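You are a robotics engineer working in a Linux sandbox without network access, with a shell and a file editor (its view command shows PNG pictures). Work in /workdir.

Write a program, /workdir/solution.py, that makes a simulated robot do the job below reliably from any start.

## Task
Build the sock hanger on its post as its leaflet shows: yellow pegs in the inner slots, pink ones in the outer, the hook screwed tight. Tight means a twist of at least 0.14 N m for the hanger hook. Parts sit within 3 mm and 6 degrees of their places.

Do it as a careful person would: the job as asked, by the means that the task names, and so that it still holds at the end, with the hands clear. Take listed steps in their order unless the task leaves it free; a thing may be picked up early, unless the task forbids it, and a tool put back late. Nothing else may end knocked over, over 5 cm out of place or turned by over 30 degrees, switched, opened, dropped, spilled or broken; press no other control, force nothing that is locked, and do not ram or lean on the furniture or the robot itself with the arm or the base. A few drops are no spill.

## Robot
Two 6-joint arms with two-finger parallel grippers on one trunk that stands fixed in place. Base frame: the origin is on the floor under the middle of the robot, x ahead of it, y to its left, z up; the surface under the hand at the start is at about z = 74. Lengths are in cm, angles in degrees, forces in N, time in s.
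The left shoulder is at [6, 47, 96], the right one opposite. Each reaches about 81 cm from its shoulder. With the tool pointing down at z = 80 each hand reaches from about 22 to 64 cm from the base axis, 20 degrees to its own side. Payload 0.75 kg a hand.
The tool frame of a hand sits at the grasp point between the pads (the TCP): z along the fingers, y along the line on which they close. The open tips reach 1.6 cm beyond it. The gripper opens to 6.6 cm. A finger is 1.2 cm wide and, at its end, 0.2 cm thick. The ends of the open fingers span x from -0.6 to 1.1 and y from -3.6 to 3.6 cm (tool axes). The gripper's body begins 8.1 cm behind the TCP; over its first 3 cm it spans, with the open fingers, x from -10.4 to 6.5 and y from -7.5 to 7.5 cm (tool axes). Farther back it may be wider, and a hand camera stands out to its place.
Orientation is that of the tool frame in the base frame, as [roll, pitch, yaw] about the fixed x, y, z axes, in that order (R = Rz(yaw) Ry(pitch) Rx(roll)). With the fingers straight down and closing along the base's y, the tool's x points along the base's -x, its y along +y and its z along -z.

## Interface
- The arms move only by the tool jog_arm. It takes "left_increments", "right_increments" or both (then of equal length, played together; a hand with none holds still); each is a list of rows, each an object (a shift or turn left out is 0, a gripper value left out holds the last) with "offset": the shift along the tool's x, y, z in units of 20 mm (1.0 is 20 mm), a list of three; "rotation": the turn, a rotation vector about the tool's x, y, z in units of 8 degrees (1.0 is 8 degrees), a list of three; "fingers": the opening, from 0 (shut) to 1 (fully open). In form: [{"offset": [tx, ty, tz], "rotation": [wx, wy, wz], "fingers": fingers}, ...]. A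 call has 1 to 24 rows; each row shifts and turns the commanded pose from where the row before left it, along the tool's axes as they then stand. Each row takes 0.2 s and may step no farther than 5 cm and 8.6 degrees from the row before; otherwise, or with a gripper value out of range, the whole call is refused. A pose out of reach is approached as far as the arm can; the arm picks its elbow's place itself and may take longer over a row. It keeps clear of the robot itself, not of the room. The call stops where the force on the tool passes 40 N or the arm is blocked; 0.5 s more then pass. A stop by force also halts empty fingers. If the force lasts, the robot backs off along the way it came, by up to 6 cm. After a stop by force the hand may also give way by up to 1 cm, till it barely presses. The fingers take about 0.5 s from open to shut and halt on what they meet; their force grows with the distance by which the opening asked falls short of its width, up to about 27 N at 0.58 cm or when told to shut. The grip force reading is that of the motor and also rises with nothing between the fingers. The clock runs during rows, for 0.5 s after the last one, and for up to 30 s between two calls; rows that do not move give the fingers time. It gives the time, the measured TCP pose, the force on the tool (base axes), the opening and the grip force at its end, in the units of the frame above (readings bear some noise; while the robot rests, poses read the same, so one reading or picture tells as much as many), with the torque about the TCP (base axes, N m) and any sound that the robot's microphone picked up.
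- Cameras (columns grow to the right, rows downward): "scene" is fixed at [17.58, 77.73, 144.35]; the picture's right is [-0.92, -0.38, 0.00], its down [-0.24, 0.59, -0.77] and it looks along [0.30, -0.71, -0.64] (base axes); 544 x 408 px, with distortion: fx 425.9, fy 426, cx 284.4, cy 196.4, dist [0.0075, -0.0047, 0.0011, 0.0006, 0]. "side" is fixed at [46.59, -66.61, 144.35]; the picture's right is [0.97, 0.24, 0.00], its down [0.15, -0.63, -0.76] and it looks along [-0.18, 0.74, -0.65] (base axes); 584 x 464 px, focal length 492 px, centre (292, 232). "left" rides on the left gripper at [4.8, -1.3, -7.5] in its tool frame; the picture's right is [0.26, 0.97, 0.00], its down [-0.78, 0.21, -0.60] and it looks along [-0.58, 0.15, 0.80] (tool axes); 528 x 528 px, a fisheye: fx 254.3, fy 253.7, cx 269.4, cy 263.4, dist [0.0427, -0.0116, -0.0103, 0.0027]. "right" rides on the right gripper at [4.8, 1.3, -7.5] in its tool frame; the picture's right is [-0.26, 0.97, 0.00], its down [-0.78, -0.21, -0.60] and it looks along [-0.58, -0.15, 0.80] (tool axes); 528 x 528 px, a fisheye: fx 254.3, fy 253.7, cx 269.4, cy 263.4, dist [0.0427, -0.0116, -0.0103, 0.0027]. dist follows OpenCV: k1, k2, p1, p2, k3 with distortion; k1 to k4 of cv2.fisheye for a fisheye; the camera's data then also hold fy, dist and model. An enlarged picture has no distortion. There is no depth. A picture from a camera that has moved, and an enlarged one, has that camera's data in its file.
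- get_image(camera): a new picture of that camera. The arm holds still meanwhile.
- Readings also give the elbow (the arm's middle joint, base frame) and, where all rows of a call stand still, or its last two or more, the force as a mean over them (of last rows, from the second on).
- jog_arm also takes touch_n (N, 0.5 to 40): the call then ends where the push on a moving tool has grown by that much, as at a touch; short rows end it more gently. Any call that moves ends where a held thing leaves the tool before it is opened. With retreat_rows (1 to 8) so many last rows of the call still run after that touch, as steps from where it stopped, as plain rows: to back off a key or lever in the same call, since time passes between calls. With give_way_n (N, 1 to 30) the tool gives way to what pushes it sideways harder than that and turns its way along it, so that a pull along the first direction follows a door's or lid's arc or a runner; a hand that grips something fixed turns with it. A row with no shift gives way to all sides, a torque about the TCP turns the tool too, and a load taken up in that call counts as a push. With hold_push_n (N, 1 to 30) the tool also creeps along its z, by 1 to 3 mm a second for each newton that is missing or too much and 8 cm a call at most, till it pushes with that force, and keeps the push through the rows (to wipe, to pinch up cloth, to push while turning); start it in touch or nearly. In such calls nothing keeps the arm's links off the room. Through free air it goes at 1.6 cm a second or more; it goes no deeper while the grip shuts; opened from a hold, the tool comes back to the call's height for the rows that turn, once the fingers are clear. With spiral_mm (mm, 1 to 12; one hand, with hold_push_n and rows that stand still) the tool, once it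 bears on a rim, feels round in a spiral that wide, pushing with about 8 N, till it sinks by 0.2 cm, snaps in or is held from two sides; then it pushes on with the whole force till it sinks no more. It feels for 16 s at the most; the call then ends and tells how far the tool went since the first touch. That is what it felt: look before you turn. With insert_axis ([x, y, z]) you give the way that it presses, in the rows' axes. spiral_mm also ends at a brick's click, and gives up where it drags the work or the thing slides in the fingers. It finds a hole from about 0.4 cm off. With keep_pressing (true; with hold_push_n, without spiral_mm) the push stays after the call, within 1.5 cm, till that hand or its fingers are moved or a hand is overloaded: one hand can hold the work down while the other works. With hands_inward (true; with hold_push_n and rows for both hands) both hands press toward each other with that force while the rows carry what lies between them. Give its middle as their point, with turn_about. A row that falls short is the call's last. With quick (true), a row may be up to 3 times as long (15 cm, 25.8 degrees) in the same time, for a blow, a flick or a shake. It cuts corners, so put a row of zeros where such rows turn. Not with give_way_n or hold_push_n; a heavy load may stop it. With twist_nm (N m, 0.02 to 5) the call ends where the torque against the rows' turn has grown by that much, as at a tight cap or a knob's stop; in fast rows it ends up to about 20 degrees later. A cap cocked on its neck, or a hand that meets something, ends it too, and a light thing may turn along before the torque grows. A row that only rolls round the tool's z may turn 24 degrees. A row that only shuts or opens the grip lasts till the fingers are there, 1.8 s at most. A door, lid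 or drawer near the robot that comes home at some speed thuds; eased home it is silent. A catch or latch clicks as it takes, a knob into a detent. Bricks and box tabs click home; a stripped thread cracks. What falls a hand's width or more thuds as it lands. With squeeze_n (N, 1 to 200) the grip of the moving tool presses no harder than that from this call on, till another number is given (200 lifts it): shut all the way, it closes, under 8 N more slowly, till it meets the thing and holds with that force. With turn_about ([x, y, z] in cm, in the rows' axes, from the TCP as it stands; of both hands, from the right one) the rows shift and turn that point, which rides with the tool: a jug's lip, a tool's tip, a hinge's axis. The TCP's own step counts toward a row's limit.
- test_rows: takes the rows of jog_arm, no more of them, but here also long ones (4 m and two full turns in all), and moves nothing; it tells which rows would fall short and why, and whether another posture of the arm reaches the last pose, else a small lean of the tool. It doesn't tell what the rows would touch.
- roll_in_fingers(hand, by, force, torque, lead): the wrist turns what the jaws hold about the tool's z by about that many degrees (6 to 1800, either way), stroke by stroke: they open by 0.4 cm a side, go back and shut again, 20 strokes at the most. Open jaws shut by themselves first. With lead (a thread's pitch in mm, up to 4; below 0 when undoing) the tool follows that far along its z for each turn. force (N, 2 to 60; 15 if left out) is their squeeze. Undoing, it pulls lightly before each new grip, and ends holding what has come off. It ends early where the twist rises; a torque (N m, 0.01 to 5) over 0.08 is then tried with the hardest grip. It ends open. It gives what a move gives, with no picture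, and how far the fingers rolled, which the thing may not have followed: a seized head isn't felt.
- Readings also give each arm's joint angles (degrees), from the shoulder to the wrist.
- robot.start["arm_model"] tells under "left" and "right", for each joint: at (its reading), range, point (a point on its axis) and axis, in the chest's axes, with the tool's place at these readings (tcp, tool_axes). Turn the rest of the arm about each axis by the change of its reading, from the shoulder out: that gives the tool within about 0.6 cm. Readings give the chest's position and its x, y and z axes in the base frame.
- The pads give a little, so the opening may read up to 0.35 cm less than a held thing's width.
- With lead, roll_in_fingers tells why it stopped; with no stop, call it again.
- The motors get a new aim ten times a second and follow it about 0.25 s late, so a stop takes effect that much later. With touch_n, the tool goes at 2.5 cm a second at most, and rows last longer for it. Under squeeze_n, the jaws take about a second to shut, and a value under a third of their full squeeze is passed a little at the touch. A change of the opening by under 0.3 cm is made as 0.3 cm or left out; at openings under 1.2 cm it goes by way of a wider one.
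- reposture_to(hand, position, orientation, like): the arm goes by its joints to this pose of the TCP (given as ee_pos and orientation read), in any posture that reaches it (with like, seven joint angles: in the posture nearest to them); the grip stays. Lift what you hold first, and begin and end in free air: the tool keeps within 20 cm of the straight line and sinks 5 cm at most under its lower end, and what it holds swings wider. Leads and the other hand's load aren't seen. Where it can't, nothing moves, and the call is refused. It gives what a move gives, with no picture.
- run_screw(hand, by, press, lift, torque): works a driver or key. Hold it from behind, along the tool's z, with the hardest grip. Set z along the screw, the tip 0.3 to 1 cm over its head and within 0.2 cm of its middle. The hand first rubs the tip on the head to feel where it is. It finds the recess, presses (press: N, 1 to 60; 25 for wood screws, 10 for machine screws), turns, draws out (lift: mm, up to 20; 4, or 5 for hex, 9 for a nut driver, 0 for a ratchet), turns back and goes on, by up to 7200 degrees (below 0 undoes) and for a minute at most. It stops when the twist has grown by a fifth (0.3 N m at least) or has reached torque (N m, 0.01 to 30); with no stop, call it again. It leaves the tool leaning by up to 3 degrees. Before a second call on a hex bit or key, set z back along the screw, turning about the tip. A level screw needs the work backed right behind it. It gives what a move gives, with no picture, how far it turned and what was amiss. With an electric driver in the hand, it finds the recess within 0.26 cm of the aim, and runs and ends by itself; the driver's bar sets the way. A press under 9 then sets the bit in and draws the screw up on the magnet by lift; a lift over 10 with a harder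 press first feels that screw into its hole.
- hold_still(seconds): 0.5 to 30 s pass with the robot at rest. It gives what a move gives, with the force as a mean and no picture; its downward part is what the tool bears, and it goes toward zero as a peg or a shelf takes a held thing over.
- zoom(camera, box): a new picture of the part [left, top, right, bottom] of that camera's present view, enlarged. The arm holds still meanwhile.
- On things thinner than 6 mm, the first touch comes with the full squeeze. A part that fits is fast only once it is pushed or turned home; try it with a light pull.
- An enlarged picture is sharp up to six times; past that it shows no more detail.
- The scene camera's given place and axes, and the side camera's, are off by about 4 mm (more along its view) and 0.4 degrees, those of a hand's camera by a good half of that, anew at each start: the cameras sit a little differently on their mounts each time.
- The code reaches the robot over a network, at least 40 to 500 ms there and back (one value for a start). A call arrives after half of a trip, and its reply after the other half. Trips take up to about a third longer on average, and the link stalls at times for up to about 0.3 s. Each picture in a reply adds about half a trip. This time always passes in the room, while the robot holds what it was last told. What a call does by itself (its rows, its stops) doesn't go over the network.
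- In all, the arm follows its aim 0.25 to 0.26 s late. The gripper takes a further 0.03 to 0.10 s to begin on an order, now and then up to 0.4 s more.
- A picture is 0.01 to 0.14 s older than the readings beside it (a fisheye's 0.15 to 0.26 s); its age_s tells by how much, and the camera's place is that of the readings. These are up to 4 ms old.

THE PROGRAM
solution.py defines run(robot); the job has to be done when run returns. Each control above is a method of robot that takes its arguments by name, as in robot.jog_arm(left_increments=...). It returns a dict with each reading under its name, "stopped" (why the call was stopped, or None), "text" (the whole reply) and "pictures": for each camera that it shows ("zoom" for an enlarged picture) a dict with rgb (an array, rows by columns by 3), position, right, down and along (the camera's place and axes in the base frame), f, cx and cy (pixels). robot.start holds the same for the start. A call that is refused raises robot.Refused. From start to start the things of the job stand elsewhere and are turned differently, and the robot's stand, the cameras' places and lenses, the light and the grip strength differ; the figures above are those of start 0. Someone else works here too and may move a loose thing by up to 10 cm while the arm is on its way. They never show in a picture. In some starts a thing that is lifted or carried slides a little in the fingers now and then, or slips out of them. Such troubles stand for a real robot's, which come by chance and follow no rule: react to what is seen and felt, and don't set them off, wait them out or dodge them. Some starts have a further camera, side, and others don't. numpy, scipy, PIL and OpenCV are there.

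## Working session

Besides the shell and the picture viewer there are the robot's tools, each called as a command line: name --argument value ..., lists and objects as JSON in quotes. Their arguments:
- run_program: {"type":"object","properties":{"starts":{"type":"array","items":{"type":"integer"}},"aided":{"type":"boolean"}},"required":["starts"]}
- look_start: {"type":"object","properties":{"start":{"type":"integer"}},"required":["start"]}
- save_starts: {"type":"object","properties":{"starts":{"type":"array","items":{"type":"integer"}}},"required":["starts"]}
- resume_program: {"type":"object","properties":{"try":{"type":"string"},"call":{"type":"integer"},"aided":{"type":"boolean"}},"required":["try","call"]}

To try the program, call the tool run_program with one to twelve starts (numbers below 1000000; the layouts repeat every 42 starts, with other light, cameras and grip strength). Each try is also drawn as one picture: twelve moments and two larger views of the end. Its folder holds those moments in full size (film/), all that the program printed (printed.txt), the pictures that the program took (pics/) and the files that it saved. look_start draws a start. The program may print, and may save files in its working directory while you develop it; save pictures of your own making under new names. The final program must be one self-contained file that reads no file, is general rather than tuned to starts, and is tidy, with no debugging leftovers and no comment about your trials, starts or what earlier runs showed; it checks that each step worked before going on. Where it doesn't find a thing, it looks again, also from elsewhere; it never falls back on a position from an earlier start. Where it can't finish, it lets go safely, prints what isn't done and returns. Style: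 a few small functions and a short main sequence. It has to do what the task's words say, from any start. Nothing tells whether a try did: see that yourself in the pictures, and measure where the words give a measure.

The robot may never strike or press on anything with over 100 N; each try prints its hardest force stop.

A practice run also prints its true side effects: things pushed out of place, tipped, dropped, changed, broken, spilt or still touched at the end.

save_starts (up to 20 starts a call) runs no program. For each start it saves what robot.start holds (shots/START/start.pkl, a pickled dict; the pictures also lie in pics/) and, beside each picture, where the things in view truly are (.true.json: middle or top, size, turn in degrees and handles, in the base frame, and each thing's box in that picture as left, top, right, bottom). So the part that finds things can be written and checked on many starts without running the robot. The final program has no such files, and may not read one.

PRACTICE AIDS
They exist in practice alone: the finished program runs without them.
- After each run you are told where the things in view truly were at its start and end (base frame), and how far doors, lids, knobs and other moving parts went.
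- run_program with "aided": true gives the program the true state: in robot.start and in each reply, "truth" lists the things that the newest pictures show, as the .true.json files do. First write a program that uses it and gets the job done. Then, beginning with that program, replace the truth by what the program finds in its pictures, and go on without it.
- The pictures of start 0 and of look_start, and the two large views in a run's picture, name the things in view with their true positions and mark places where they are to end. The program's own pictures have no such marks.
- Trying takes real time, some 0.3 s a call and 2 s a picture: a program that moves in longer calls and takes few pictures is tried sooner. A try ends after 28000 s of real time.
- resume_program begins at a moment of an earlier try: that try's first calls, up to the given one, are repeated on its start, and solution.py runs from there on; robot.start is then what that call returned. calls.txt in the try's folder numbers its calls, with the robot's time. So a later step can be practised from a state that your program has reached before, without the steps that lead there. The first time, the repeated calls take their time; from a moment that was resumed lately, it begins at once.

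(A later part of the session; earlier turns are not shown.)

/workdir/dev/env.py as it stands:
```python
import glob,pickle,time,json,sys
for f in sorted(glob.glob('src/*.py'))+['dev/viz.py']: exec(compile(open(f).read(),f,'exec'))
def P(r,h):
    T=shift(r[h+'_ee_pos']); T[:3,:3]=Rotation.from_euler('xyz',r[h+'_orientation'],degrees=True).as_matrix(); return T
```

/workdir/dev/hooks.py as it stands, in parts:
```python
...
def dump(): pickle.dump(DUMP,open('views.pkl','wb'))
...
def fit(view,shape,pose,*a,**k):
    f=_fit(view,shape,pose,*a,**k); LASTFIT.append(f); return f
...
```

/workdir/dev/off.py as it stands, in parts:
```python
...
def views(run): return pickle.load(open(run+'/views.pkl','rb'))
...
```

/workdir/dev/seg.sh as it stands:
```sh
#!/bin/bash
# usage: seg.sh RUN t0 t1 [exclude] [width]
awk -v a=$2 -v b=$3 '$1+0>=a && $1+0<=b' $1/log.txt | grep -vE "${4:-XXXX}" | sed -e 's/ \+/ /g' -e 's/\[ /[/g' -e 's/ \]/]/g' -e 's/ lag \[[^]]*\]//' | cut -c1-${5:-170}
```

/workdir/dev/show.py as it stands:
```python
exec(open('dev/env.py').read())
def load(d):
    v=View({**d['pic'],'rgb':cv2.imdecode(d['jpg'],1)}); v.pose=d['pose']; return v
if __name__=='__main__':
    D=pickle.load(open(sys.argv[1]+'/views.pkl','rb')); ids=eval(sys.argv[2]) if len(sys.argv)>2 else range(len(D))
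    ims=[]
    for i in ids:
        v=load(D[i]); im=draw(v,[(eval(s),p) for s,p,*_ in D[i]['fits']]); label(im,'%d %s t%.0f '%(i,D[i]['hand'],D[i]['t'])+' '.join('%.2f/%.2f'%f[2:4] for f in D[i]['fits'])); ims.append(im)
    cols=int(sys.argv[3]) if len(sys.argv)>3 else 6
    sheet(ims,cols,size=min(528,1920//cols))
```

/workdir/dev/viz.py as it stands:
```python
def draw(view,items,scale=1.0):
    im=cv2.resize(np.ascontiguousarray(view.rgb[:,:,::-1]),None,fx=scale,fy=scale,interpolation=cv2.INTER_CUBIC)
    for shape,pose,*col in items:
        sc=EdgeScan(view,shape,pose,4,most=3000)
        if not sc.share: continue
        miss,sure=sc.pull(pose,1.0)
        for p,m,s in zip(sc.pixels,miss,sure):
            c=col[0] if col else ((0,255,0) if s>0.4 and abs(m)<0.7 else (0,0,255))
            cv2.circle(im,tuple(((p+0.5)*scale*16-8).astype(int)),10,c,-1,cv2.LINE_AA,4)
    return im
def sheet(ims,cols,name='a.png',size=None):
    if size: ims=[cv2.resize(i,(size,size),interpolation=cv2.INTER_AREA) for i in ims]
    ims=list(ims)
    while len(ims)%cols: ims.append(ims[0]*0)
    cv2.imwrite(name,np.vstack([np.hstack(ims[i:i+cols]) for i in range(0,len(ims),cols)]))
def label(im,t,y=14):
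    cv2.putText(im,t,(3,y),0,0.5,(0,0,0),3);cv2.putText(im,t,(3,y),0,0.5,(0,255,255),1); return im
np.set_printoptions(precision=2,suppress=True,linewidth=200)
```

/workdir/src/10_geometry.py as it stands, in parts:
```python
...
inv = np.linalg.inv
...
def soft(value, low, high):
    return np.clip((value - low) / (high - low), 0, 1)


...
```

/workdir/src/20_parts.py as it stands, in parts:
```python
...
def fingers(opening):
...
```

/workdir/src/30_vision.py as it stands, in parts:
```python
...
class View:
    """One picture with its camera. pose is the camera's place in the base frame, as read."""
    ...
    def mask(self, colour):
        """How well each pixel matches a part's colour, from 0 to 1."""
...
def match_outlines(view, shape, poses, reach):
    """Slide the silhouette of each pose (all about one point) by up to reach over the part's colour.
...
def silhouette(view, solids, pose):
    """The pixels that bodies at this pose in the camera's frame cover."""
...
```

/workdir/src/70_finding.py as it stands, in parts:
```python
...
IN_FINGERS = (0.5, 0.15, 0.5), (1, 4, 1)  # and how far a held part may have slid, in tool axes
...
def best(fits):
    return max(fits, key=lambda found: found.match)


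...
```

View /workdir/a.png

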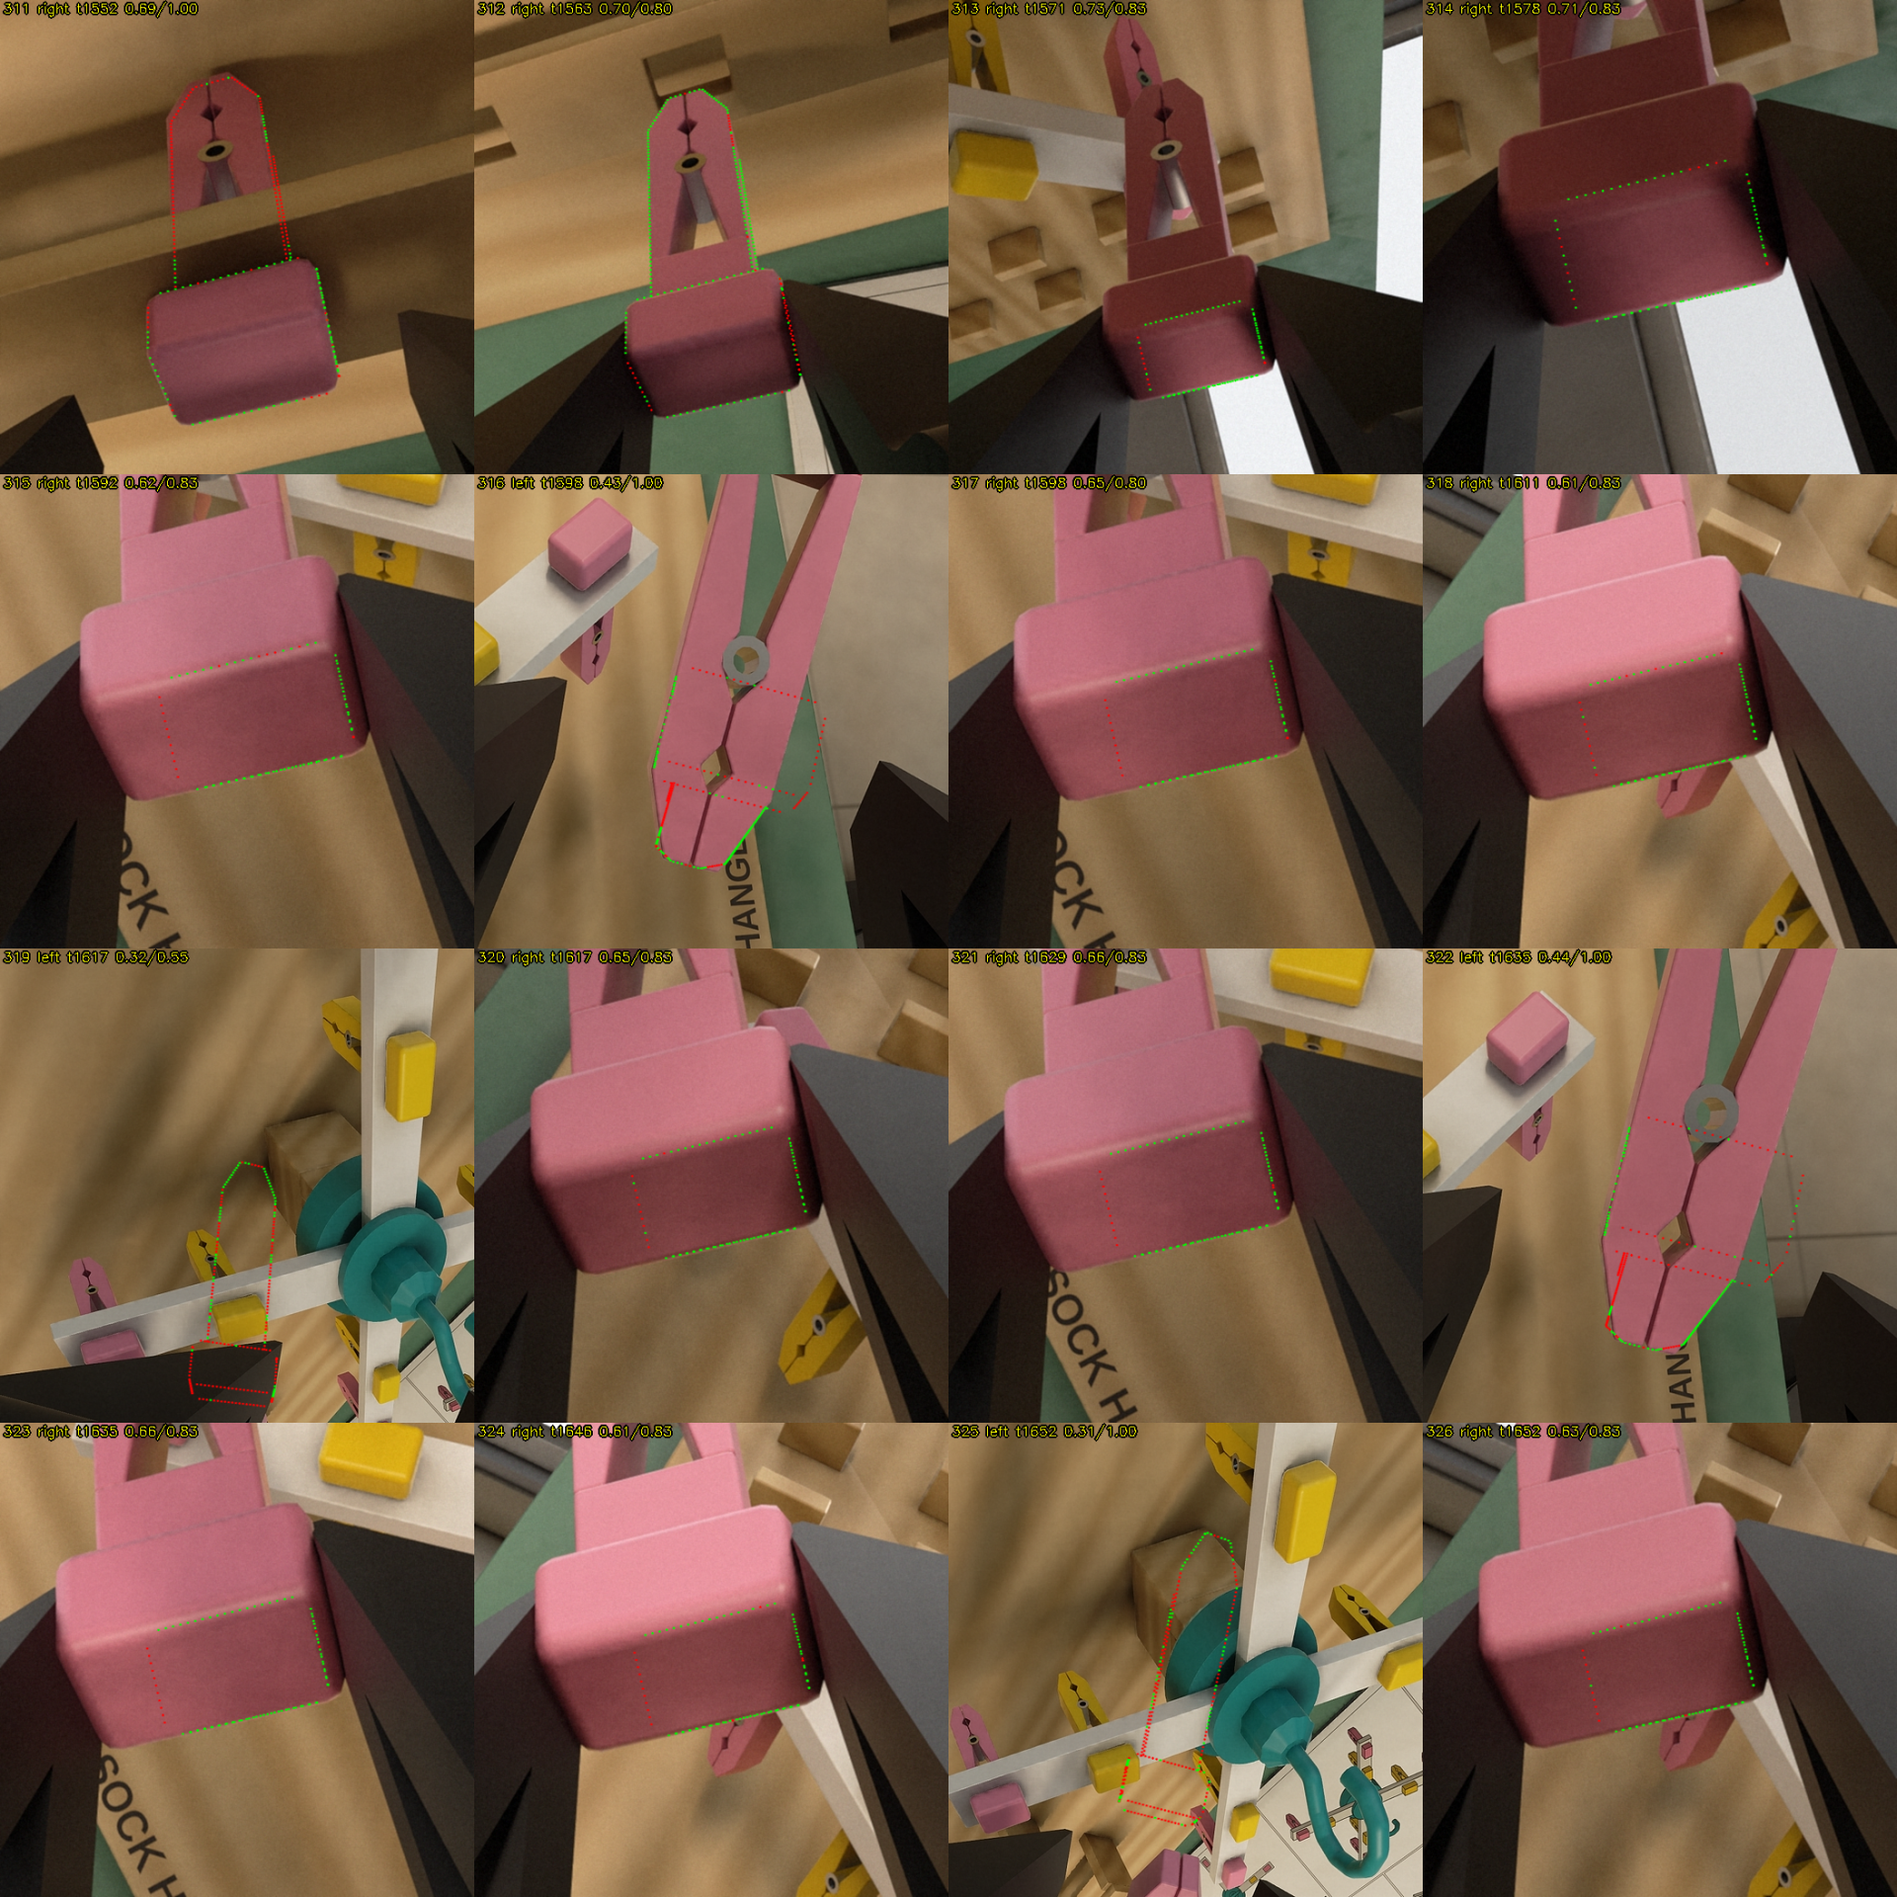

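```bash
cd /workdir && dev/seg.sh runs/041_start34 1480 1700 "^ *[0-9.]+ [lr] |TEXT|YAW" 200 | grep -v "locate ARM\|LOOK" | head -90; grep -n "LOOK" runs/041_start34/log.txt | awk '$2>1505 && $2<1530 || $2>1600 && $2<1625' | head -30
```

```text
1483.3 locate PEGS['pink'] n 15 m 0.70 s 0.71 mid [31.1 -14.22 86.8] moved [0.07 -0.03 -0.37] [-0.1 0.1 -0.] 
1483.3 FIT past [0.3] h -1.67 rot [0.4 0.7 -0.5] F [3.6, 2.8, 0.7] goal [30.93 -13.82 85.] [0. 0. 0.8]
1483.3 STEP enter True cpu 1.1
1485.6 locate PEGS['pink'] n 15 m 0.70 s 0.71 mid [31.13 -13.95 86.1] moved [0.07 -0.07 -0.03] [-0.1 0. 0.] 
1485.6 FIT past [0.16] h -2.48 rot [0.1 0.6 0.2] F [-0.2, 0.6, 0.8] goal [30.88 -13.84 85.12] [0. 0. 0.6]
1485.6 STEP push True cpu 0.5
1503.2 STEP straighten None cpu 3.7
1518.2 STEP inspect None cpu 4.1
1518.2 STEP insert TROUBLE the pink peg didn't stay in its place
1529.1 IDENT 345 PEGS['pink'] m 0.76 s 0.75 [29.61 -10.61 75.01] tilt 85 OK true (array([0.01, -0.01, -0.49]), 88) cpu 1.1
1529.1 STEP survey None cpu 2.8
1529.1 STEP recover None cpu 2.8
1529.1 STEP choose PEGS['pink'] [40.1 -24.7 78.8] | r tip[0. -0. 0.4] z[0. -0.1 -1.] x[0. 1. -0.1] w2.2 | cost 4.0 seat [30.6 -13.7 83.] entry [-0. -1. -0.] cpu 4.6
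1539.4 locate PEGS['pink'] n 27 m 0.44 s 1.00 mid [39.56 -25.29 78.67] moved [-0.53 -0.59 -0.14] [-0.3 -0.3 -0.3] 
1542.1 locate PEGS['pink'] n 15 m 0.75 s 1.00 mid [39.6 -25.27 78.64] moved [0.04 0.03 -0.02] [0.1 -0.7 0.1] 
1547.6 locate PEGS['pink'] n 15 m 0.72 s 0.84 mid [39.48 -25.3 86.13] moved [-0.15 0. -0.05] [-0.2 1.4 0.3] 
1547.6 STEP pick_up None cpu 1.3
1547.6 STEP choose PEGS['pink'] [39.4 -25.3 86.1] | r tip[0. -0.1 0.5] z[0. -0.2 -1.] x[0. 1. -0.2] w2.2 | cost 4.0 seat [30.6 -13.7 83.] entry [-0. -1. -0.] cpu 2.5
1552.8 locate PEGS['pink'] n 27 m 0.74 s 0.69 mid [33.48 -17.13 90.04] moved [2.21 -2.57 -2.24] [-29.5 -25.4 0.2] 
1559.5 locate PEGS['pink'] n 15 m 0.68 s 0.80 mid [31.14 -14.29 89.01] moved [-0.04 0.05 -0.62] [-0.1 -0. -0.5] 
1559.5 FIT past [-0.41] h 0.32 rot [13.4 0.2 0.] F [-3.9, -1.1, -0.8] goal [30.91 -13.87 85.24] [0. 0. 0.5]
1563.7 locate PEGS['pink'] n 15 m 0.70 s 0.80 mid [31.61 -14.73 87.77] moved [0.04 -0.04 -0.04] [-0. -0.1 -0.1] 
1563.7 FIT past [0.13] h -1.25 rot [13.5 0. 0.1] F [-2.8, -0.9, -0.3] goal [31.01 -13.89 85.52] [0. 0. 0.6]
1570.0 locate PEGS['pink'] n 15 m 0.71 s 0.69 mid [31.17 -14.17 87.16] moved [0.1 -0. -0.35] [-0. 0.1 -0.1] 
1570.0 FIT past [0.31] h -1.48 rot [0.1 -0.1 -0.1] F [2.8, 1.6, -0.4] goal [30.87 -13.91 85.18] [0. 0. 0.7]
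1570.0 STEP enter True cpu 1.5
1572.7 locate PEGS['pink'] n 15 m 0.70 s 0.69 mid [31.1 -14.05 86.48] moved [0.08 -0.06 -0.03] [-0. 0. 0.1] 
1572.7 FIT past [0.16] h -2.49 rot [0. -0.6 0.4] F [0.3, 0.8, 2.3] goal [30.82 -13.97 85.5] [0. 0. 0.6]
1572.7 STEP push True cpu 0.5
1597.3 STEP straighten None cpu 4.6
1610.7 STEP inspect None cpu 3.4
1610.7 STEP insert TROUBLE the pink peg didn't stay in its place
1617.0 IDENT 378 PEGS['pink'] m 0.74 s 0.92 [21.79 -16.89 75.23] tilt 75 OK true (array([-0.11, -0.09, 0.23]), 76) cpu 0.8
1617.0 STEP survey None cpu 1.6
1617.0 STEP recover None cpu 1.6
1617.0 STEP choose PEGS['pink'] [47.7 -40.3 78.8] | r tip[0. 0. 0.5] z[0. 0.3 -1.] x[0. -1. -0.3] w2.2 | cost 4.0 seat [30.9 -13.7 82.9] entry [-0. -1. -0.] cpu 3.6
1626.3 locate PEGS['pink'] n 27 m 0.65 s 1.00 mid [47.44 -40.34 78.62] moved [-0.24 -0.04 -0.19] [0.2 -0.5 0.2] 
1631.3 locate PEGS['pink'] n 27 m 0.55 s 1.00 mid [47.42 -40.27 78.63] moved [-0.02 0.07 0.] [0.2 -0.1 -0.1] 
1637.0 locate PEGS['pink'] n 15 m 0.76 s 0.79 mid [47.32 -40.56 86.11] moved [0.13 -0.04 0.05] [-0.2 1. -1.1] 
1637.0 STEP pick_up None cpu 1.4
1637.0 STEP choose PEGS['pink'] [47.3 -40.6 86.1] | r tip[-0. -0.1 0.5] z[-0. 0.3 -1.] x[0. -1. -0.3] w2.2 | cost 4.0 seat [30.9 -13.7 82.9] entry [0. 1. 0.] cpu 2.3
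1644.3 locate PEGS['pink'] n 15 m 0.71 s 0.81 mid [30.39 -13.6 92.47] moved [-0.21 -0.12 0.15] [0.2 0.2 0.1] 
1648.8 locate PEGS['pink'] n 15 m 0.75 s 0.81 mid [30.03 -13.9 89.09] moved [-0.2 -0.08 0.03] [0.1 0. 0.] 
1648.8 FIT past [-0.58] h 0.22 rot [-13.4 0.3 -0.] F [-2.5, -3.3, -1.3] goal [30.62 -13.77 85.32] [0. 0. 0.9]
1652.5 locate PEGS['pink'] n 15 m 0.73 s 0.81 mid [29.93 -13.52 89.32] moved [-0.2 -0.06 0.02] [0. -0. 0.1] 
1652.5 FIT past [-0.21] h 0.48 rot [-12.8 0.2 0.3] F [-1.3, -1.6, -1.8] goal [30.64 -13.76 85.29] [0. 0. 0.9]
1657.2 locate PEGS['pink'] n 15 m 0.66 s 0.81 mid [29.72 -13.12 87.87] moved [-0.21 -0.06 0.02] [0.9 0.3 -0.2] 
1657.2 FIT past [-0.08] h -0.83 rot [-11.9 -0.4 1.1] F [-0.7, 0.0, 0.9] goal [30.32 -13.56 85.17] [0. 0. -0.6]
1662.2 locate PEGS['pink'] n 15 m 0.71 s 0.69 mid [30.15 -13.35 87.2] moved [-0.21 -0.02 -0.14] [-1.4 -0.6 -0.1] 
1662.2 FIT past [0.] h -1.57 rot [-1.4 0.1 0.1] F [0.2, -0.4, 0.7] goal [30.28 -13.46 85.24] [0. 0. -1.]
1662.2 STEP enter True cpu 1.9
1664.9 locate PEGS['pink'] n 15 m 0.69 s 0.54 mid [30.1 -13.51 86.38] moved [-0.18 -0.11 -0.02] [-1. -0.9 0.1] 
1664.9 FIT past [-0.07] h -2.03 rot [-1.3 -0. -0.3] F [1.1, 0.1, 1.8] goal [30.19 -13.59 84.89] [0. 0. -0.8]
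1664.9 STEP push True cpu 0.9
1678.3 STEP straighten None cpu 4.1
1683.0 STEP inspect -0.09633270592364251 cpu 1.3
1683.0 STEP insert None cpu 11.0
1683.0 STEP truth [('pink peg', [30.8, -13.4, 83.2], 0)]
1683.0 CHECKPOINT 1087 pink peg
1683.0 STEP choose PEGS['pink'] [21.8 -16.9 75.2] | r tip[0. 0.1 0.6] z[0. -1. -0.] x[0. -0. 1.] w2.2 > l tip[0. 0.4 -2.7] z[0. 0.8 -0.6] x[0. 0.6 0.8] w1.5 | cost 4.0 seat [30.6 5.2 83.] entry [0. 1.
1693.0 locate PEGS['pink'] n 15 m 0.73 s 1.00 mid [21.44 -17.12 74.96] moved [-0.35 -0.22 -0.28] [0.9 0.4 0.1] 
1693.0 STEP pick_up TROUBLE there is no room to take the pink peg this way
1693.0 STEP survey None cpu 0.0
1693.0 STEP recover None cpu 0.0
1693.0 STEP choose PEGS['pink'] [21.4 -17.1 75.] | r tip[0. 0.1 0.6] z[0. -1. -0.3] x[0. 0.3 -1.] w2.2 | cost 4.1 seat [30.6 5.2 83.] entry [-0. -1. -0.] cpu 2.9
```

```bash
cd /workdir && dev/seg.sh runs/041_start34 1460 1520 "TEXT" 200 | cut -c1-200 | head -70; python dev/show.py runs/041_start34 "range(316,340)" 6
```

```text
1460.6 r 10 q [21. 2. 119. -4. 51. 24.] p [39.48 -35.39 90.22] err [-0.13 -0.1 -0.31] F [0.5, -0.8, -1.9] [0.02, -0.1, 0.01] w 2.08 
1460.6 LOOK 317 right call 917
1460.6 locate PEGS['pink'] n 15 m 0.72 s 0.80 mid [39.41 -35.38 85.93] moved [0.02 0.02 0.06] [0.5 1.5 0.3] 
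1460.6 STEP pick_up None cpu 1.2
1460.6 STEP choose PEGS['pink'] [39.4 -35.4 85.9] | r tip[0. 0. 0.4] z[-0. -0.2 -1.] x[0. 1. -0.2] w2.2 | cost 4.0 seat [30.6 -13.7 82.9] entry [-0. -1. -0.] cpu 2.0
1466.0 r 12 q [49. 12. 94. 3. 75. 94.] p [31.84 -15.43 96.32] err [-0.11 -0.41 -0.05] F [-2.5, -3.7, -1.7] [0.02, -0.09, 0.01] w 2.08 
1467.2 r 3 q [49. 12. 93. 4. 76. 94.] p [31.91 -15.01 96.32] err [-0.04 0. -0.05] F [-2.2, -3.5, -1.6] [-0.03, -0.09, -0.01] w 2.08 
1467.2 LOOK 318 right call 920
1467.2 locate PEGS['pink'] n 27 m 0.71 s 0.68 mid [33.5 -17.02 89.93] moved [2.35 -2.68 -2.22] [-30.5 -26.4 0.6] 
1467.2 LOOK 319 right call 921
1467.2 locate ARM n 27 m 0.65 s 0.80 mid [34.51 -10.18 84.13] moved [0.35 -0.04 0.45] [-2.1 -2.3 0.7] 
1467.2 YAW True 0.7 true 1.0 hub 0.0
1471.9 r 8 q [30. 18. 97. 44. 82. 62.] p [32.96 -15.66 96.16] err [0.15 0.02 -0.12] F [-0.3, 0.2, 0.9] [-0.06, -0.07, -0.09] w 2.08 
1473.1 r 3 q [30. 18. 97. 44. 81. 62.] p [32.95 -15.76 96.1] err [0.14 -0.08 -0.19] F [3.6, 2.2, -0.1] [0.03, 0.05, 0.01] w 2.08 
1473.1 LOOK 320 right call 924
1473.1 locate PEGS['pink'] n 15 m 0.68 s 0.76 mid [31.22 -14.16 88.99] moved [-0.07 -0.02 -0.66] [0. -0.1 -0.3] 
1473.1 LOOK 321 right call 925
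1473.1 locate ARM n 15 m 0.68 s 0.18 mid [34.49 -10.3 83.87] moved [-0.02 -0.12 -0.26] [0.2 -0.1 0.4] 
1473.1 YAW True 0.4 true 1.0 hub 0.0
1473.1 FIT past [-0.48] h 0.17 rot [13.1 0.3 -0.1] F [3.6, 2.2, -0.1] goal [30.91 -13.88 85.35] [0. 0. 0.4]
1475.4 r 4 q [30. 19. 97. 44. 80. 61.] p [33.08 -15.91 94.94] err [0.1 -0.03 -0.2] F [0.0, 0.9, 1.0] [-0.04, 0.01, -0.01] w 2.08 
1477.0 r 5 q [29. 19. 97. 43. 81. 60.] p [33.33 -16.33 94.89] err [-0.03 -0.06 -0.24] F [-3.1, -1.6, 0.9] [0.03, -0.04, -0.08] w 2.08 
1477.0 LOOK 322 right call 928
1477.0 locate PEGS['pink'] n 15 m 0.71 s 0.76 mid [31.53 -14.72 87.77] moved [0.04 -0.05 -0.08] [-0.1 -0.1 -0.1] 
1477.0 LOOK 323 right call 929
1477.0 locate ARM n 15 m 0.51 s 0.19 mid [34.39 -10.29 83.74] moved [-0.1 0.01 -0.12] [0.5 -0.2 -0.1] REJECTED
1477.0 YAW False 0.4 true 1.0 hub 0.0
1477.0 FIT past [0.15] h -1.06 rot [13.3 0.6 0.2] F [-3.1, -1.6, 0.9] goal [30.91 -13.88 85.35] [0. 0. 0.4]
1483.3 r 24 q [37. 15. 98. 33. 74. 70.] p [31.7 -14.68 94.62] err [0.15 -0.23 -0.19] F [3.6, 2.8, 0.7] [0.04, 0.08, 0.03] w 2.08 
1483.3 LOOK 324 right call 931
1483.3 locate PEGS['pink'] n 15 m 0.70 s 0.71 mid [31.1 -14.22 86.8] moved [0.07 -0.03 -0.37] [-0.1 0.1 -0.] 
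1483.3 LOOK 325 right call 932
1483.3 locate ARM n 15 m 0.59 s 0.21 mid [34.48 -10.2 83.58] moved [-0.01 0.1 -0.29] [0.8 -0.4 0.8] 
1483.3 YAW True 0.8 true 1.0 hub 0.0
1483.3 FIT past [0.3] h -1.67 rot [0.4 0.7 -0.5] F [3.6, 2.8, 0.7] goal [30.93 -13.82 85.] [0. 0. 0.8]
1483.3 STEP enter True cpu 1.1
1485.6 r 4 q [37. 16. 98. 33. 73. 70.] p [31.66 -14.4 93.92] err [0.19 -0.03 -0.32] F [-0.2, 0.6, 0.8] [0.1, 0.0, -0.03] w 2.08 
1485.6 LOOK 326 right call 934
1485.6 locate PEGS['pink'] n 15 m 0.70 s 0.71 mid [31.13 -13.95 86.1] moved [0.07 -0.07 -0.03] [-0.1 0. 0.] 
1485.6 LOOK 327 right call 935
1485.6 locate ARM n 15 m 0.65 s 0.26 mid [34.44 -10.26 83.63] moved [-0.04 -0.06 0.05] [-0.2 -0.3 0.6] 
1485.6 YAW True 0.6 true 1.0 hub 0.0
1485.6 FIT past [0.16] h -2.48 rot [0.1 0.6 0.2] F [-0.2, 0.6, 0.8] goal [30.88 -13.84 85.12] [0. 0. 0.6]
1485.6 STEP push True cpu 0.5
1485.6 LOOK 328 right call 936
1485.6 locate ARM n 15 m 0.65 s 0.26 mid [34.21 -10.49 83.64] moved [-0.24 -0.22 0.01] [0. -0.3 0.6] 
1485.6 YAW True 0.6 true 1.0 hub 0.0
1488.5 r 5 q [38. 14. 100. 34. 70. 73.] p [31.03 -13.88 94.18] err [0.08 0.03 -0.06] F [3.5, 3.4, -0.4] [-0.05, 0.08, -0.01] w 2.08 
1488.5 LOOK 329 right call 938
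1488.5 locate ARM n 15 m 0.67 s 0.29 mid [34.46 -10.26 83.7] moved [0.26 0.22 0.06] [-0.5 -0.2 0.6] 
1488.5 YAW True 0.6 true 1.0 hub 0.0
1490.7 r 5 q [39. 13. 102. 34. 68. 76.] p [30.57 -13.45 94.27] err [0.11 -0.04 0.03] F [3.8, 2.6, -1.1] [0.03, 0.05, 0.02] w 2.08 
1490.7 LOOK 330 right call 940
1490.7 locate ARM n 15 m 0.62 s 0.32 mid [34.48 -10.28 83.67] moved [0.01 -0.02 -0.02] [-0.6 -0.9 0.7] 
1490.7 YAW True 0.7 true 1.0 hub 0.0
1492.8 r 5 q [40. 12. 103. 35. 66. 79.] p [30.14 -12.91 94.26] err [0.15 -0.03 0.02] F [3.6, 2.5, -0.3] [-0.02, 0.04, 0.09] w 2.08 
1492.8 LOOK 331 right call 942
1492.8 locate ARM n 15 m 0.67 s 0.30 mid [34.46 -10.31 83.73] moved [-0.02 -0.04 0.05] [-0.3 0.1 0.2] 
1492.8 YAW True 0.2 true 1.0 hub 0.0
1495.0 r 5 q [41. 11. 104. 35. 64. 82.] p [29.66 -12.42 94.22] err [0.06 0. -0.02] F [4.1, 1.9, -1.3] [-0.01, 0.06, 0.08] w 2.08 
1495.0 LOOK 332 right call 944
1495.0 locate ARM n 15 m 0.69 s 0.30 mid [34.43 -10.29 83.81] moved [-0.03 0.03 0.08] [-0.6 -0. 0.4] 
1495.0 YAW True 0.4 true 1.0 hub 0.0
1497.0 r 4 q [41. 12. 104. 35. 65. 79.] p [29.93 -12.82 93.95] err [0.04 -0.05 -0.3] F [-3.9, -1.4, -0.8] [0.08, -0.05, -0.07] w 2.08 
1497.0 LOOK 333 right call 946
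1497.0 locate ARM n 15 m 0.69 s 0.30 mid [34.44 -10.3 83.79] moved [0.02 -0.01 -0.02] [-0.3 0. 0.4] 
1497.0 YAW True 0.4 true 1.0 hub 0.0
1499.1 r 4 q [40. 13. 103. 35. 67. 77.] p [30.25 -13.29 93.9] err [0.06 -0.16 -0.34] F [-3.3, -1.7, -0.8] [0.0, -0.09, -0.07] w 2.08 
1499.1 LOOK 334 right call 948
1499.1 locate ARM n 15 m 0.66 s 0.32 mid [34.46 -10.29 83.74] moved [0.02 0.01 -0.06] [-0.4 -0.6 0.6] 
```

View /workdir/a.png

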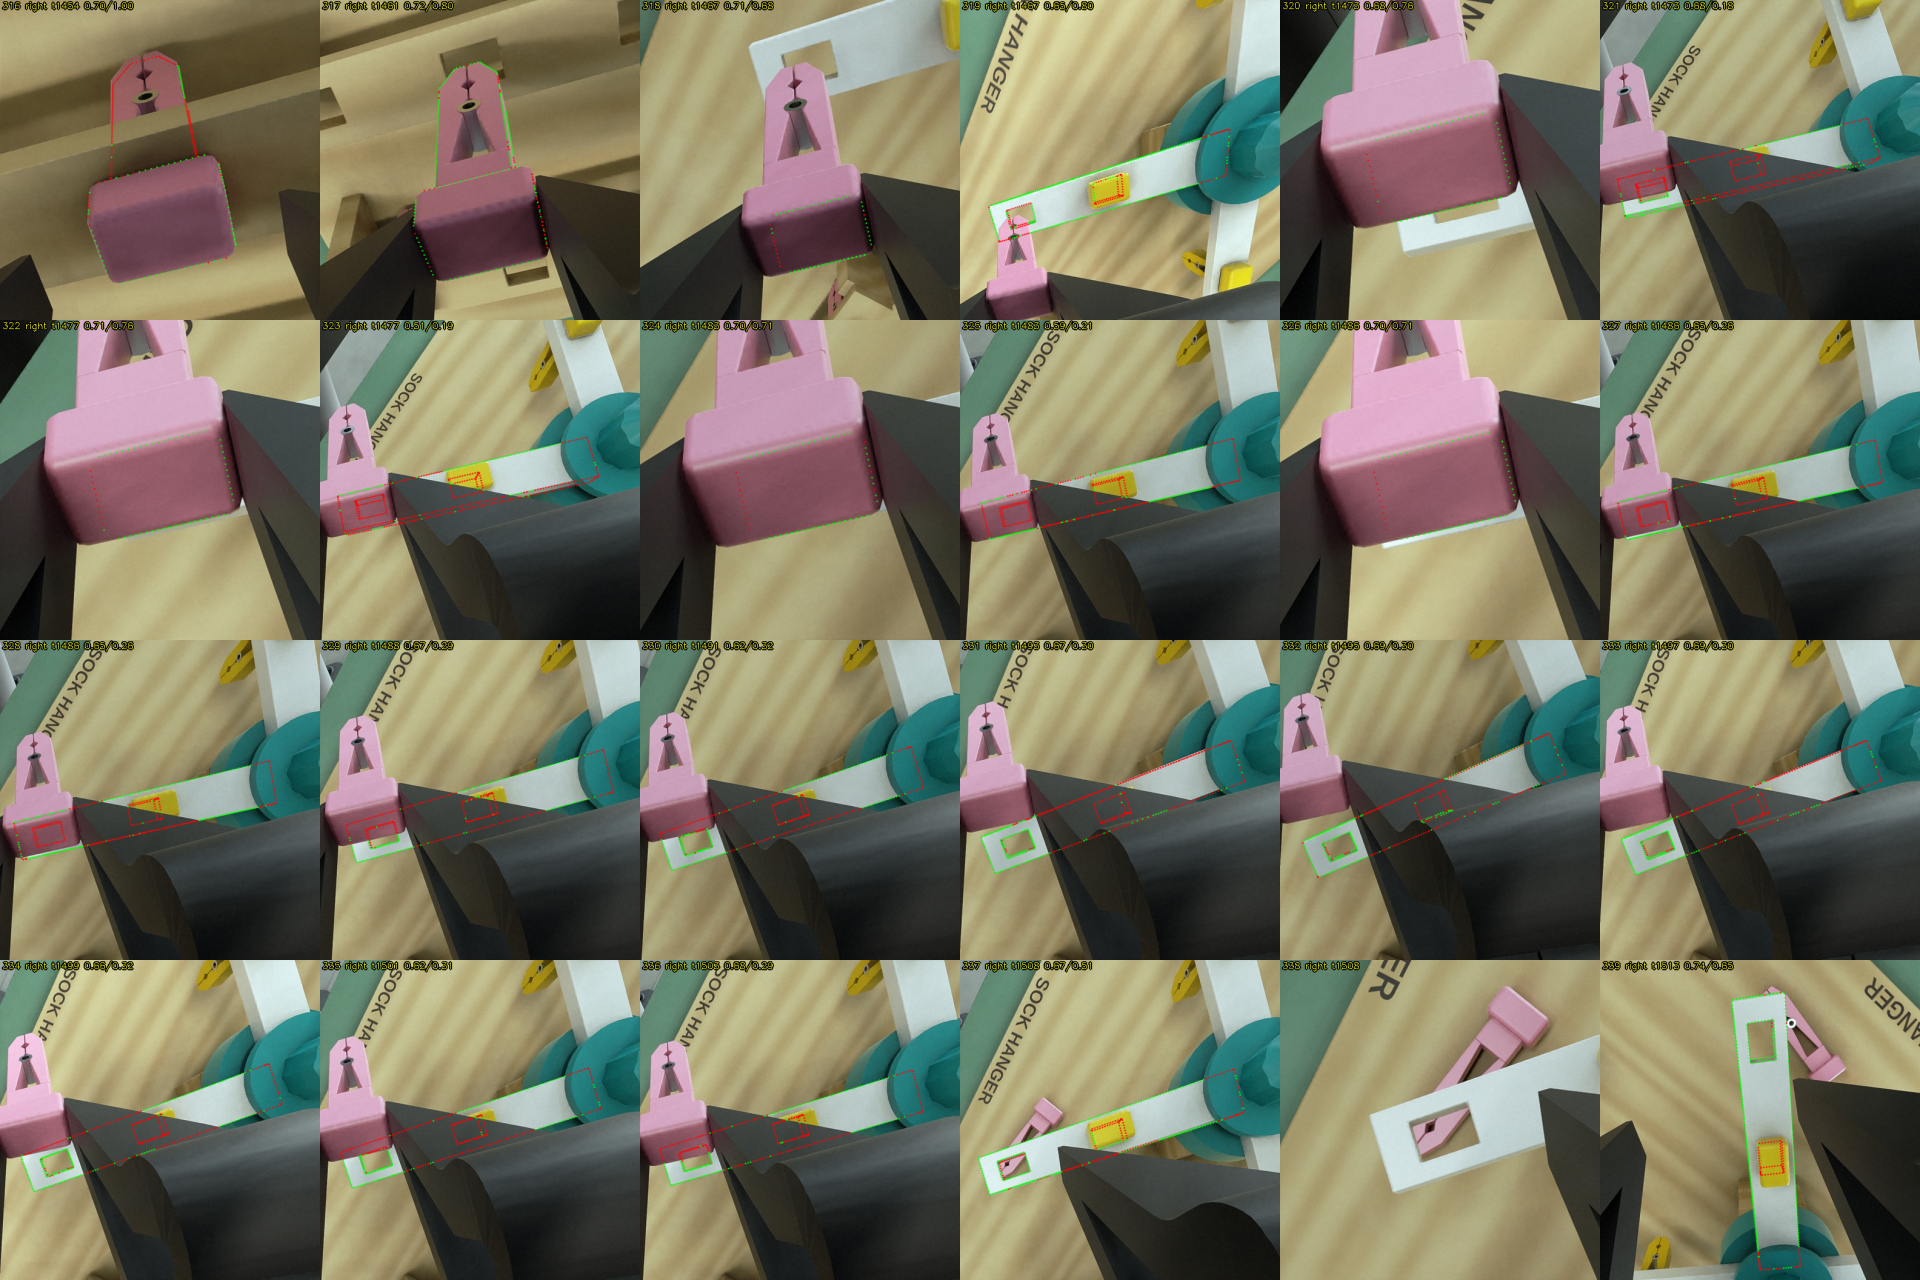

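```bash
cd /workdir && cat > dev/z1.py <<'EOF'
exec(open('dev/env.py').read())
np.set_printoptions(precision=2,suppress=True,linewidth=200)
def load(d):
    v=View({**d['pic'],'rgb':cv2.imdecode(d['jpg'],1)}); v.pose=d['pose']; return v
ims=[]
for run,i in (('runs/041_start34',318),('runs/041_start30',313),('runs/041_start30',312)):
    D=pickle.load(open(run+'/views.pkl','rb')); d=D[i]; v=load(d); s,p,m,sh,guess=d['fits'][0]; shape=eval(s)
    v.screens=[(fingers(round(d['opening'],1)),inv(d['mount']),0.06)]
    g=inv(guess)@inv(d['mount'])
    fits=[fit(v,shape,guess,IN_FINGERS,span,g[:3,:3]) for span in (6,12,24)]
    f=best(fits); print(run,f.match,f.share,match_outlines(v,shape,[f.pose],0)[0],'false',m,match_outlines(v,shape,[p],0)[0])
    ims+=[draw(v,[(shape,f.pose)]),np.dstack([v.mask('pink')*255]*3).astype(np.uint8)]
    r,gg,b=np.moveaxis(np.log(v.image),2,0); ims.append(np.dstack([soft(r+b-2*gg,0.15,0.35)*255]*3).astype(np.uint8))
sheet(ims,3,size=500)
EOF
python dev/z1.py
```

```text
runs/041_start34 0.6369926571587023 0.8064516129032258 0.6562073077261447 false 0.7126479053174384 2.484056792557239
runs/041_start30 0.6136880689627233 0.7686274509803922 -3.302508764415979 false 0.7274800144573991 3.0083892345428462
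runs/041_start30 0.6789396268903503 0.8235294117647058 5.688441238403319 false 0.6986168292632601 5.672051964998245
```

View /workdir/a.png

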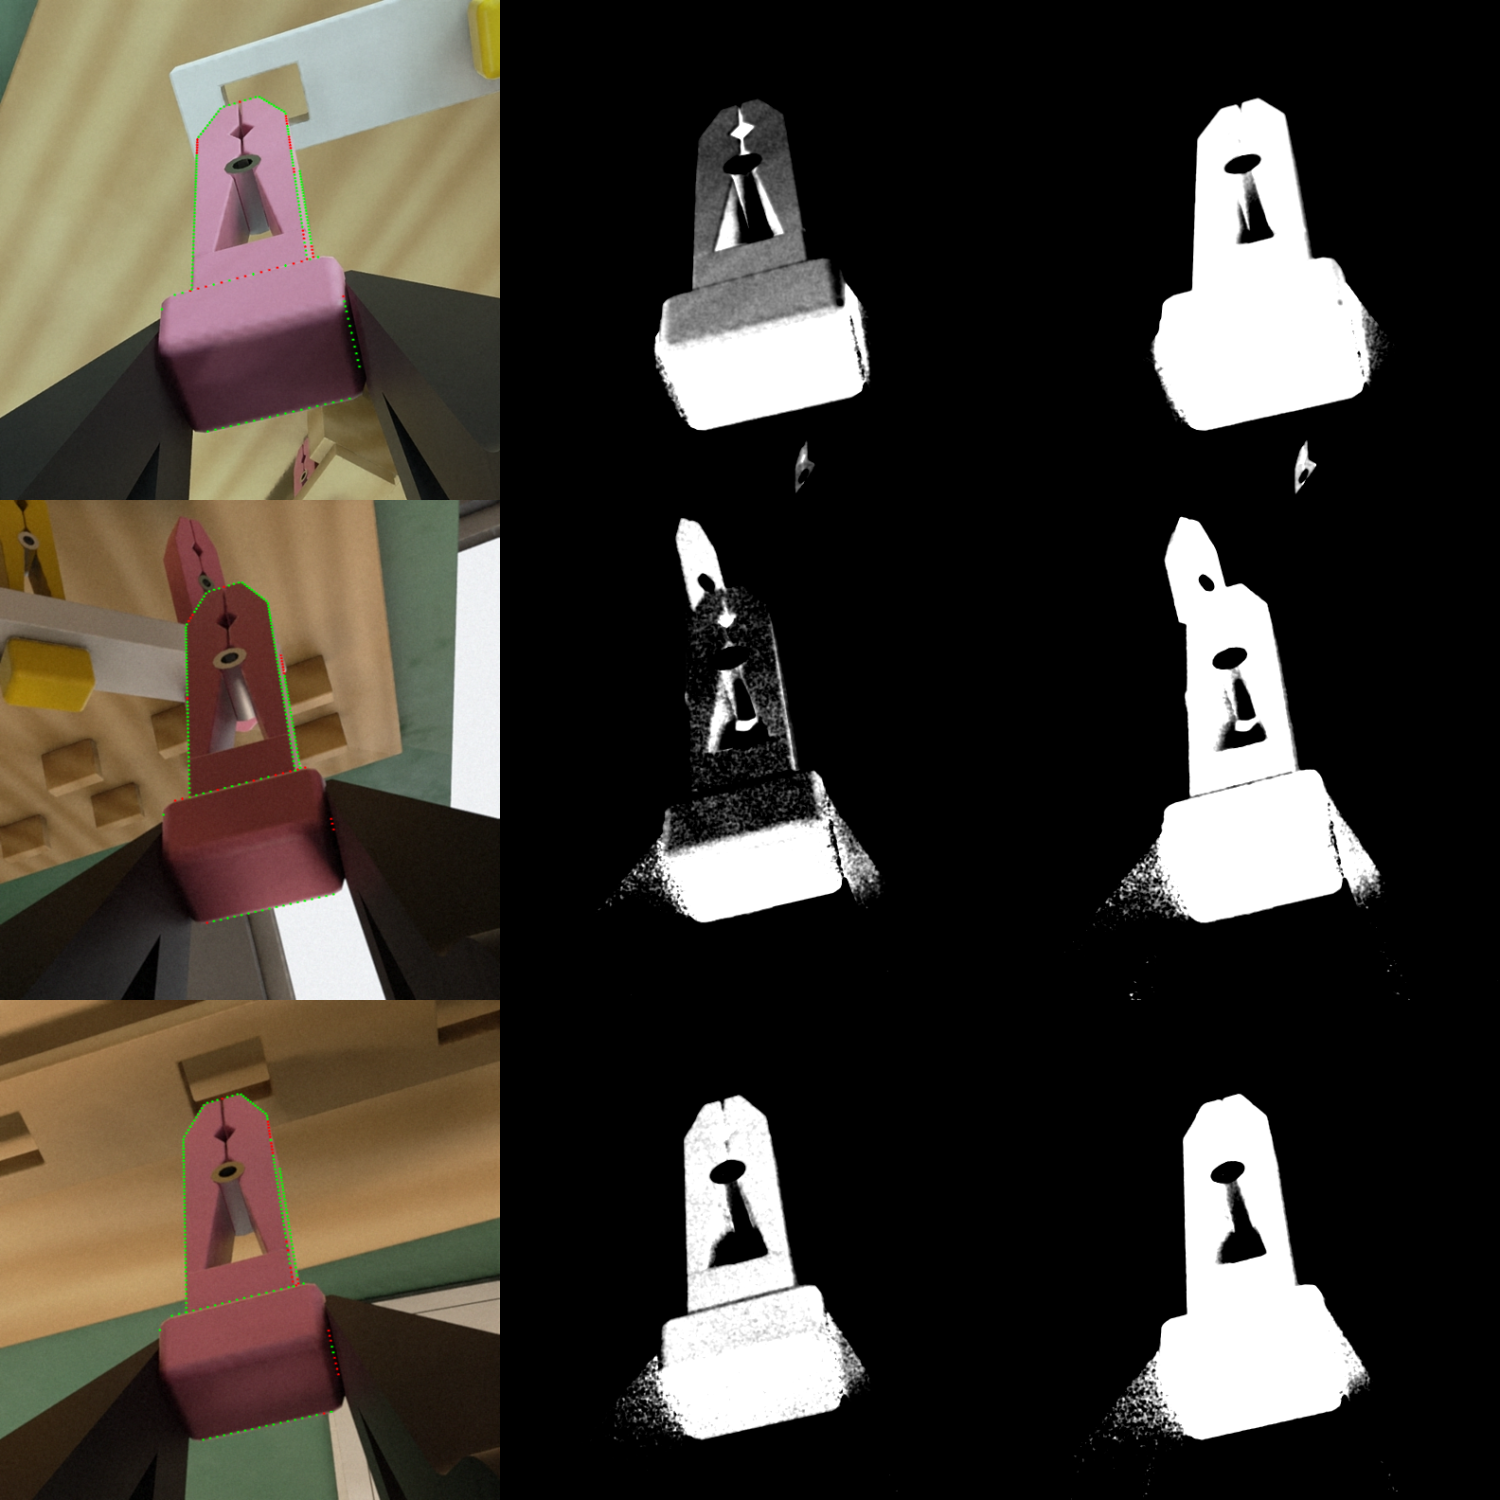

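```bash
cd /workdir && cat > dev/z2.py <<'EOF'
exec(open('dev/env.py').read())
def load(d):
    v=View({**d['pic'],'rgb':cv2.imdecode(d['jpg'],1)}); v.pose=d['pose']; return v
rng=np.random.default_rng(0); S={k:[] for k in ('pink','yellow','teal','white','all')}
runs=sorted(glob.glob('runs/03[489]_*/views.pkl')+glob.glob('runs/041_*/views.pkl'))
for f in runs:
    D=pickle.load(open(f,'rb'))
    for i in rng.permutation(len(D))[:130]:
        d=D[i]; v=load(d); L=np.log(v.image)
        px=L.reshape(-1,3); S['all'].append(px[rng.integers(0,len(px),300)])
        for s,p,m,sh,_ in d['fits']:
            if m>0.66 and sh>0.7:
                shape=eval(s); sil=silhouette(v,shape,p)
                sil&=1-cv2.dilate(silhouette(v,fingers(round(d['opening'],1)),inv(d['mount'])),np.ones((15,15),np.uint8))
                sil=cv2.erode(sil,np.ones((7,7),np.uint8)); px=L[sil>0]
                if len(px)>100: S[shape.colour].append(px[rng.integers(0,len(px),400)])
pickle.dump({k:np.vstack(v) for k,v in S.items()},open('/tmp/px.pkl','wb')); print({k:len(v) for k,v in S.items()},len(runs))
EOF
time python dev/z2.py
cat > dev/z3.py <<'EOF'
exec(open('dev/env.py').read())
S=pickle.load(open('/tmp/px.pkl','rb')); ims=[]
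for k,px in S.items():
    r,g,b=px.T; H=np.histogram2d(b-g,r-g,[300,300],[[-2,1],[-1.5,1.5]])[0]
    im=(255*np.log1p(H)/np.log1p(H.max())).astype(np.uint8); im=cv2.cvtColor(cv2.applyColorMap(cv2.resize(im[::-1],(600,600),interpolation=cv2.INTER_NEAREST),cv2.COLORMAP_INFERNO),cv2.COLOR_BGR2RGB)
    for t in range(0,600,100): im[t,::4]=120; im[::4,t]=120
    im[200]=200; im[:,300]=200
    bb,rr=np.mgrid[1:-2:600j,-1.5:1.5:600j]; v=View.__new__(View); v.masks={}; v.image=np.exp(np.dstack([rr+5,0*rr+5,bb+5]))
    for c in (['pink','yellow','teal','white'] if k=='all' else [k]):
        m=(v.mask(c)>0.5).astype(np.uint8); im[(m-cv2.erode(m,np.ones((3,3),np.uint8)))>0]=(0,255,0)
    v.masks={}; v.image=np.exp(px[None]); label(im,k+(' %.2f'%v.mask(k).mean() if k!='all' else '')); ims.append(im)
sheet(ims,3,size=600)
EOF
python dev/z3.py
```

```text
{'pink': 398, 'yellow': 444, 'teal': 429, 'white': 691, 'all': 5150} 40
real	2m4.087s
user	1m56.909s
sys	0m3.377s
```

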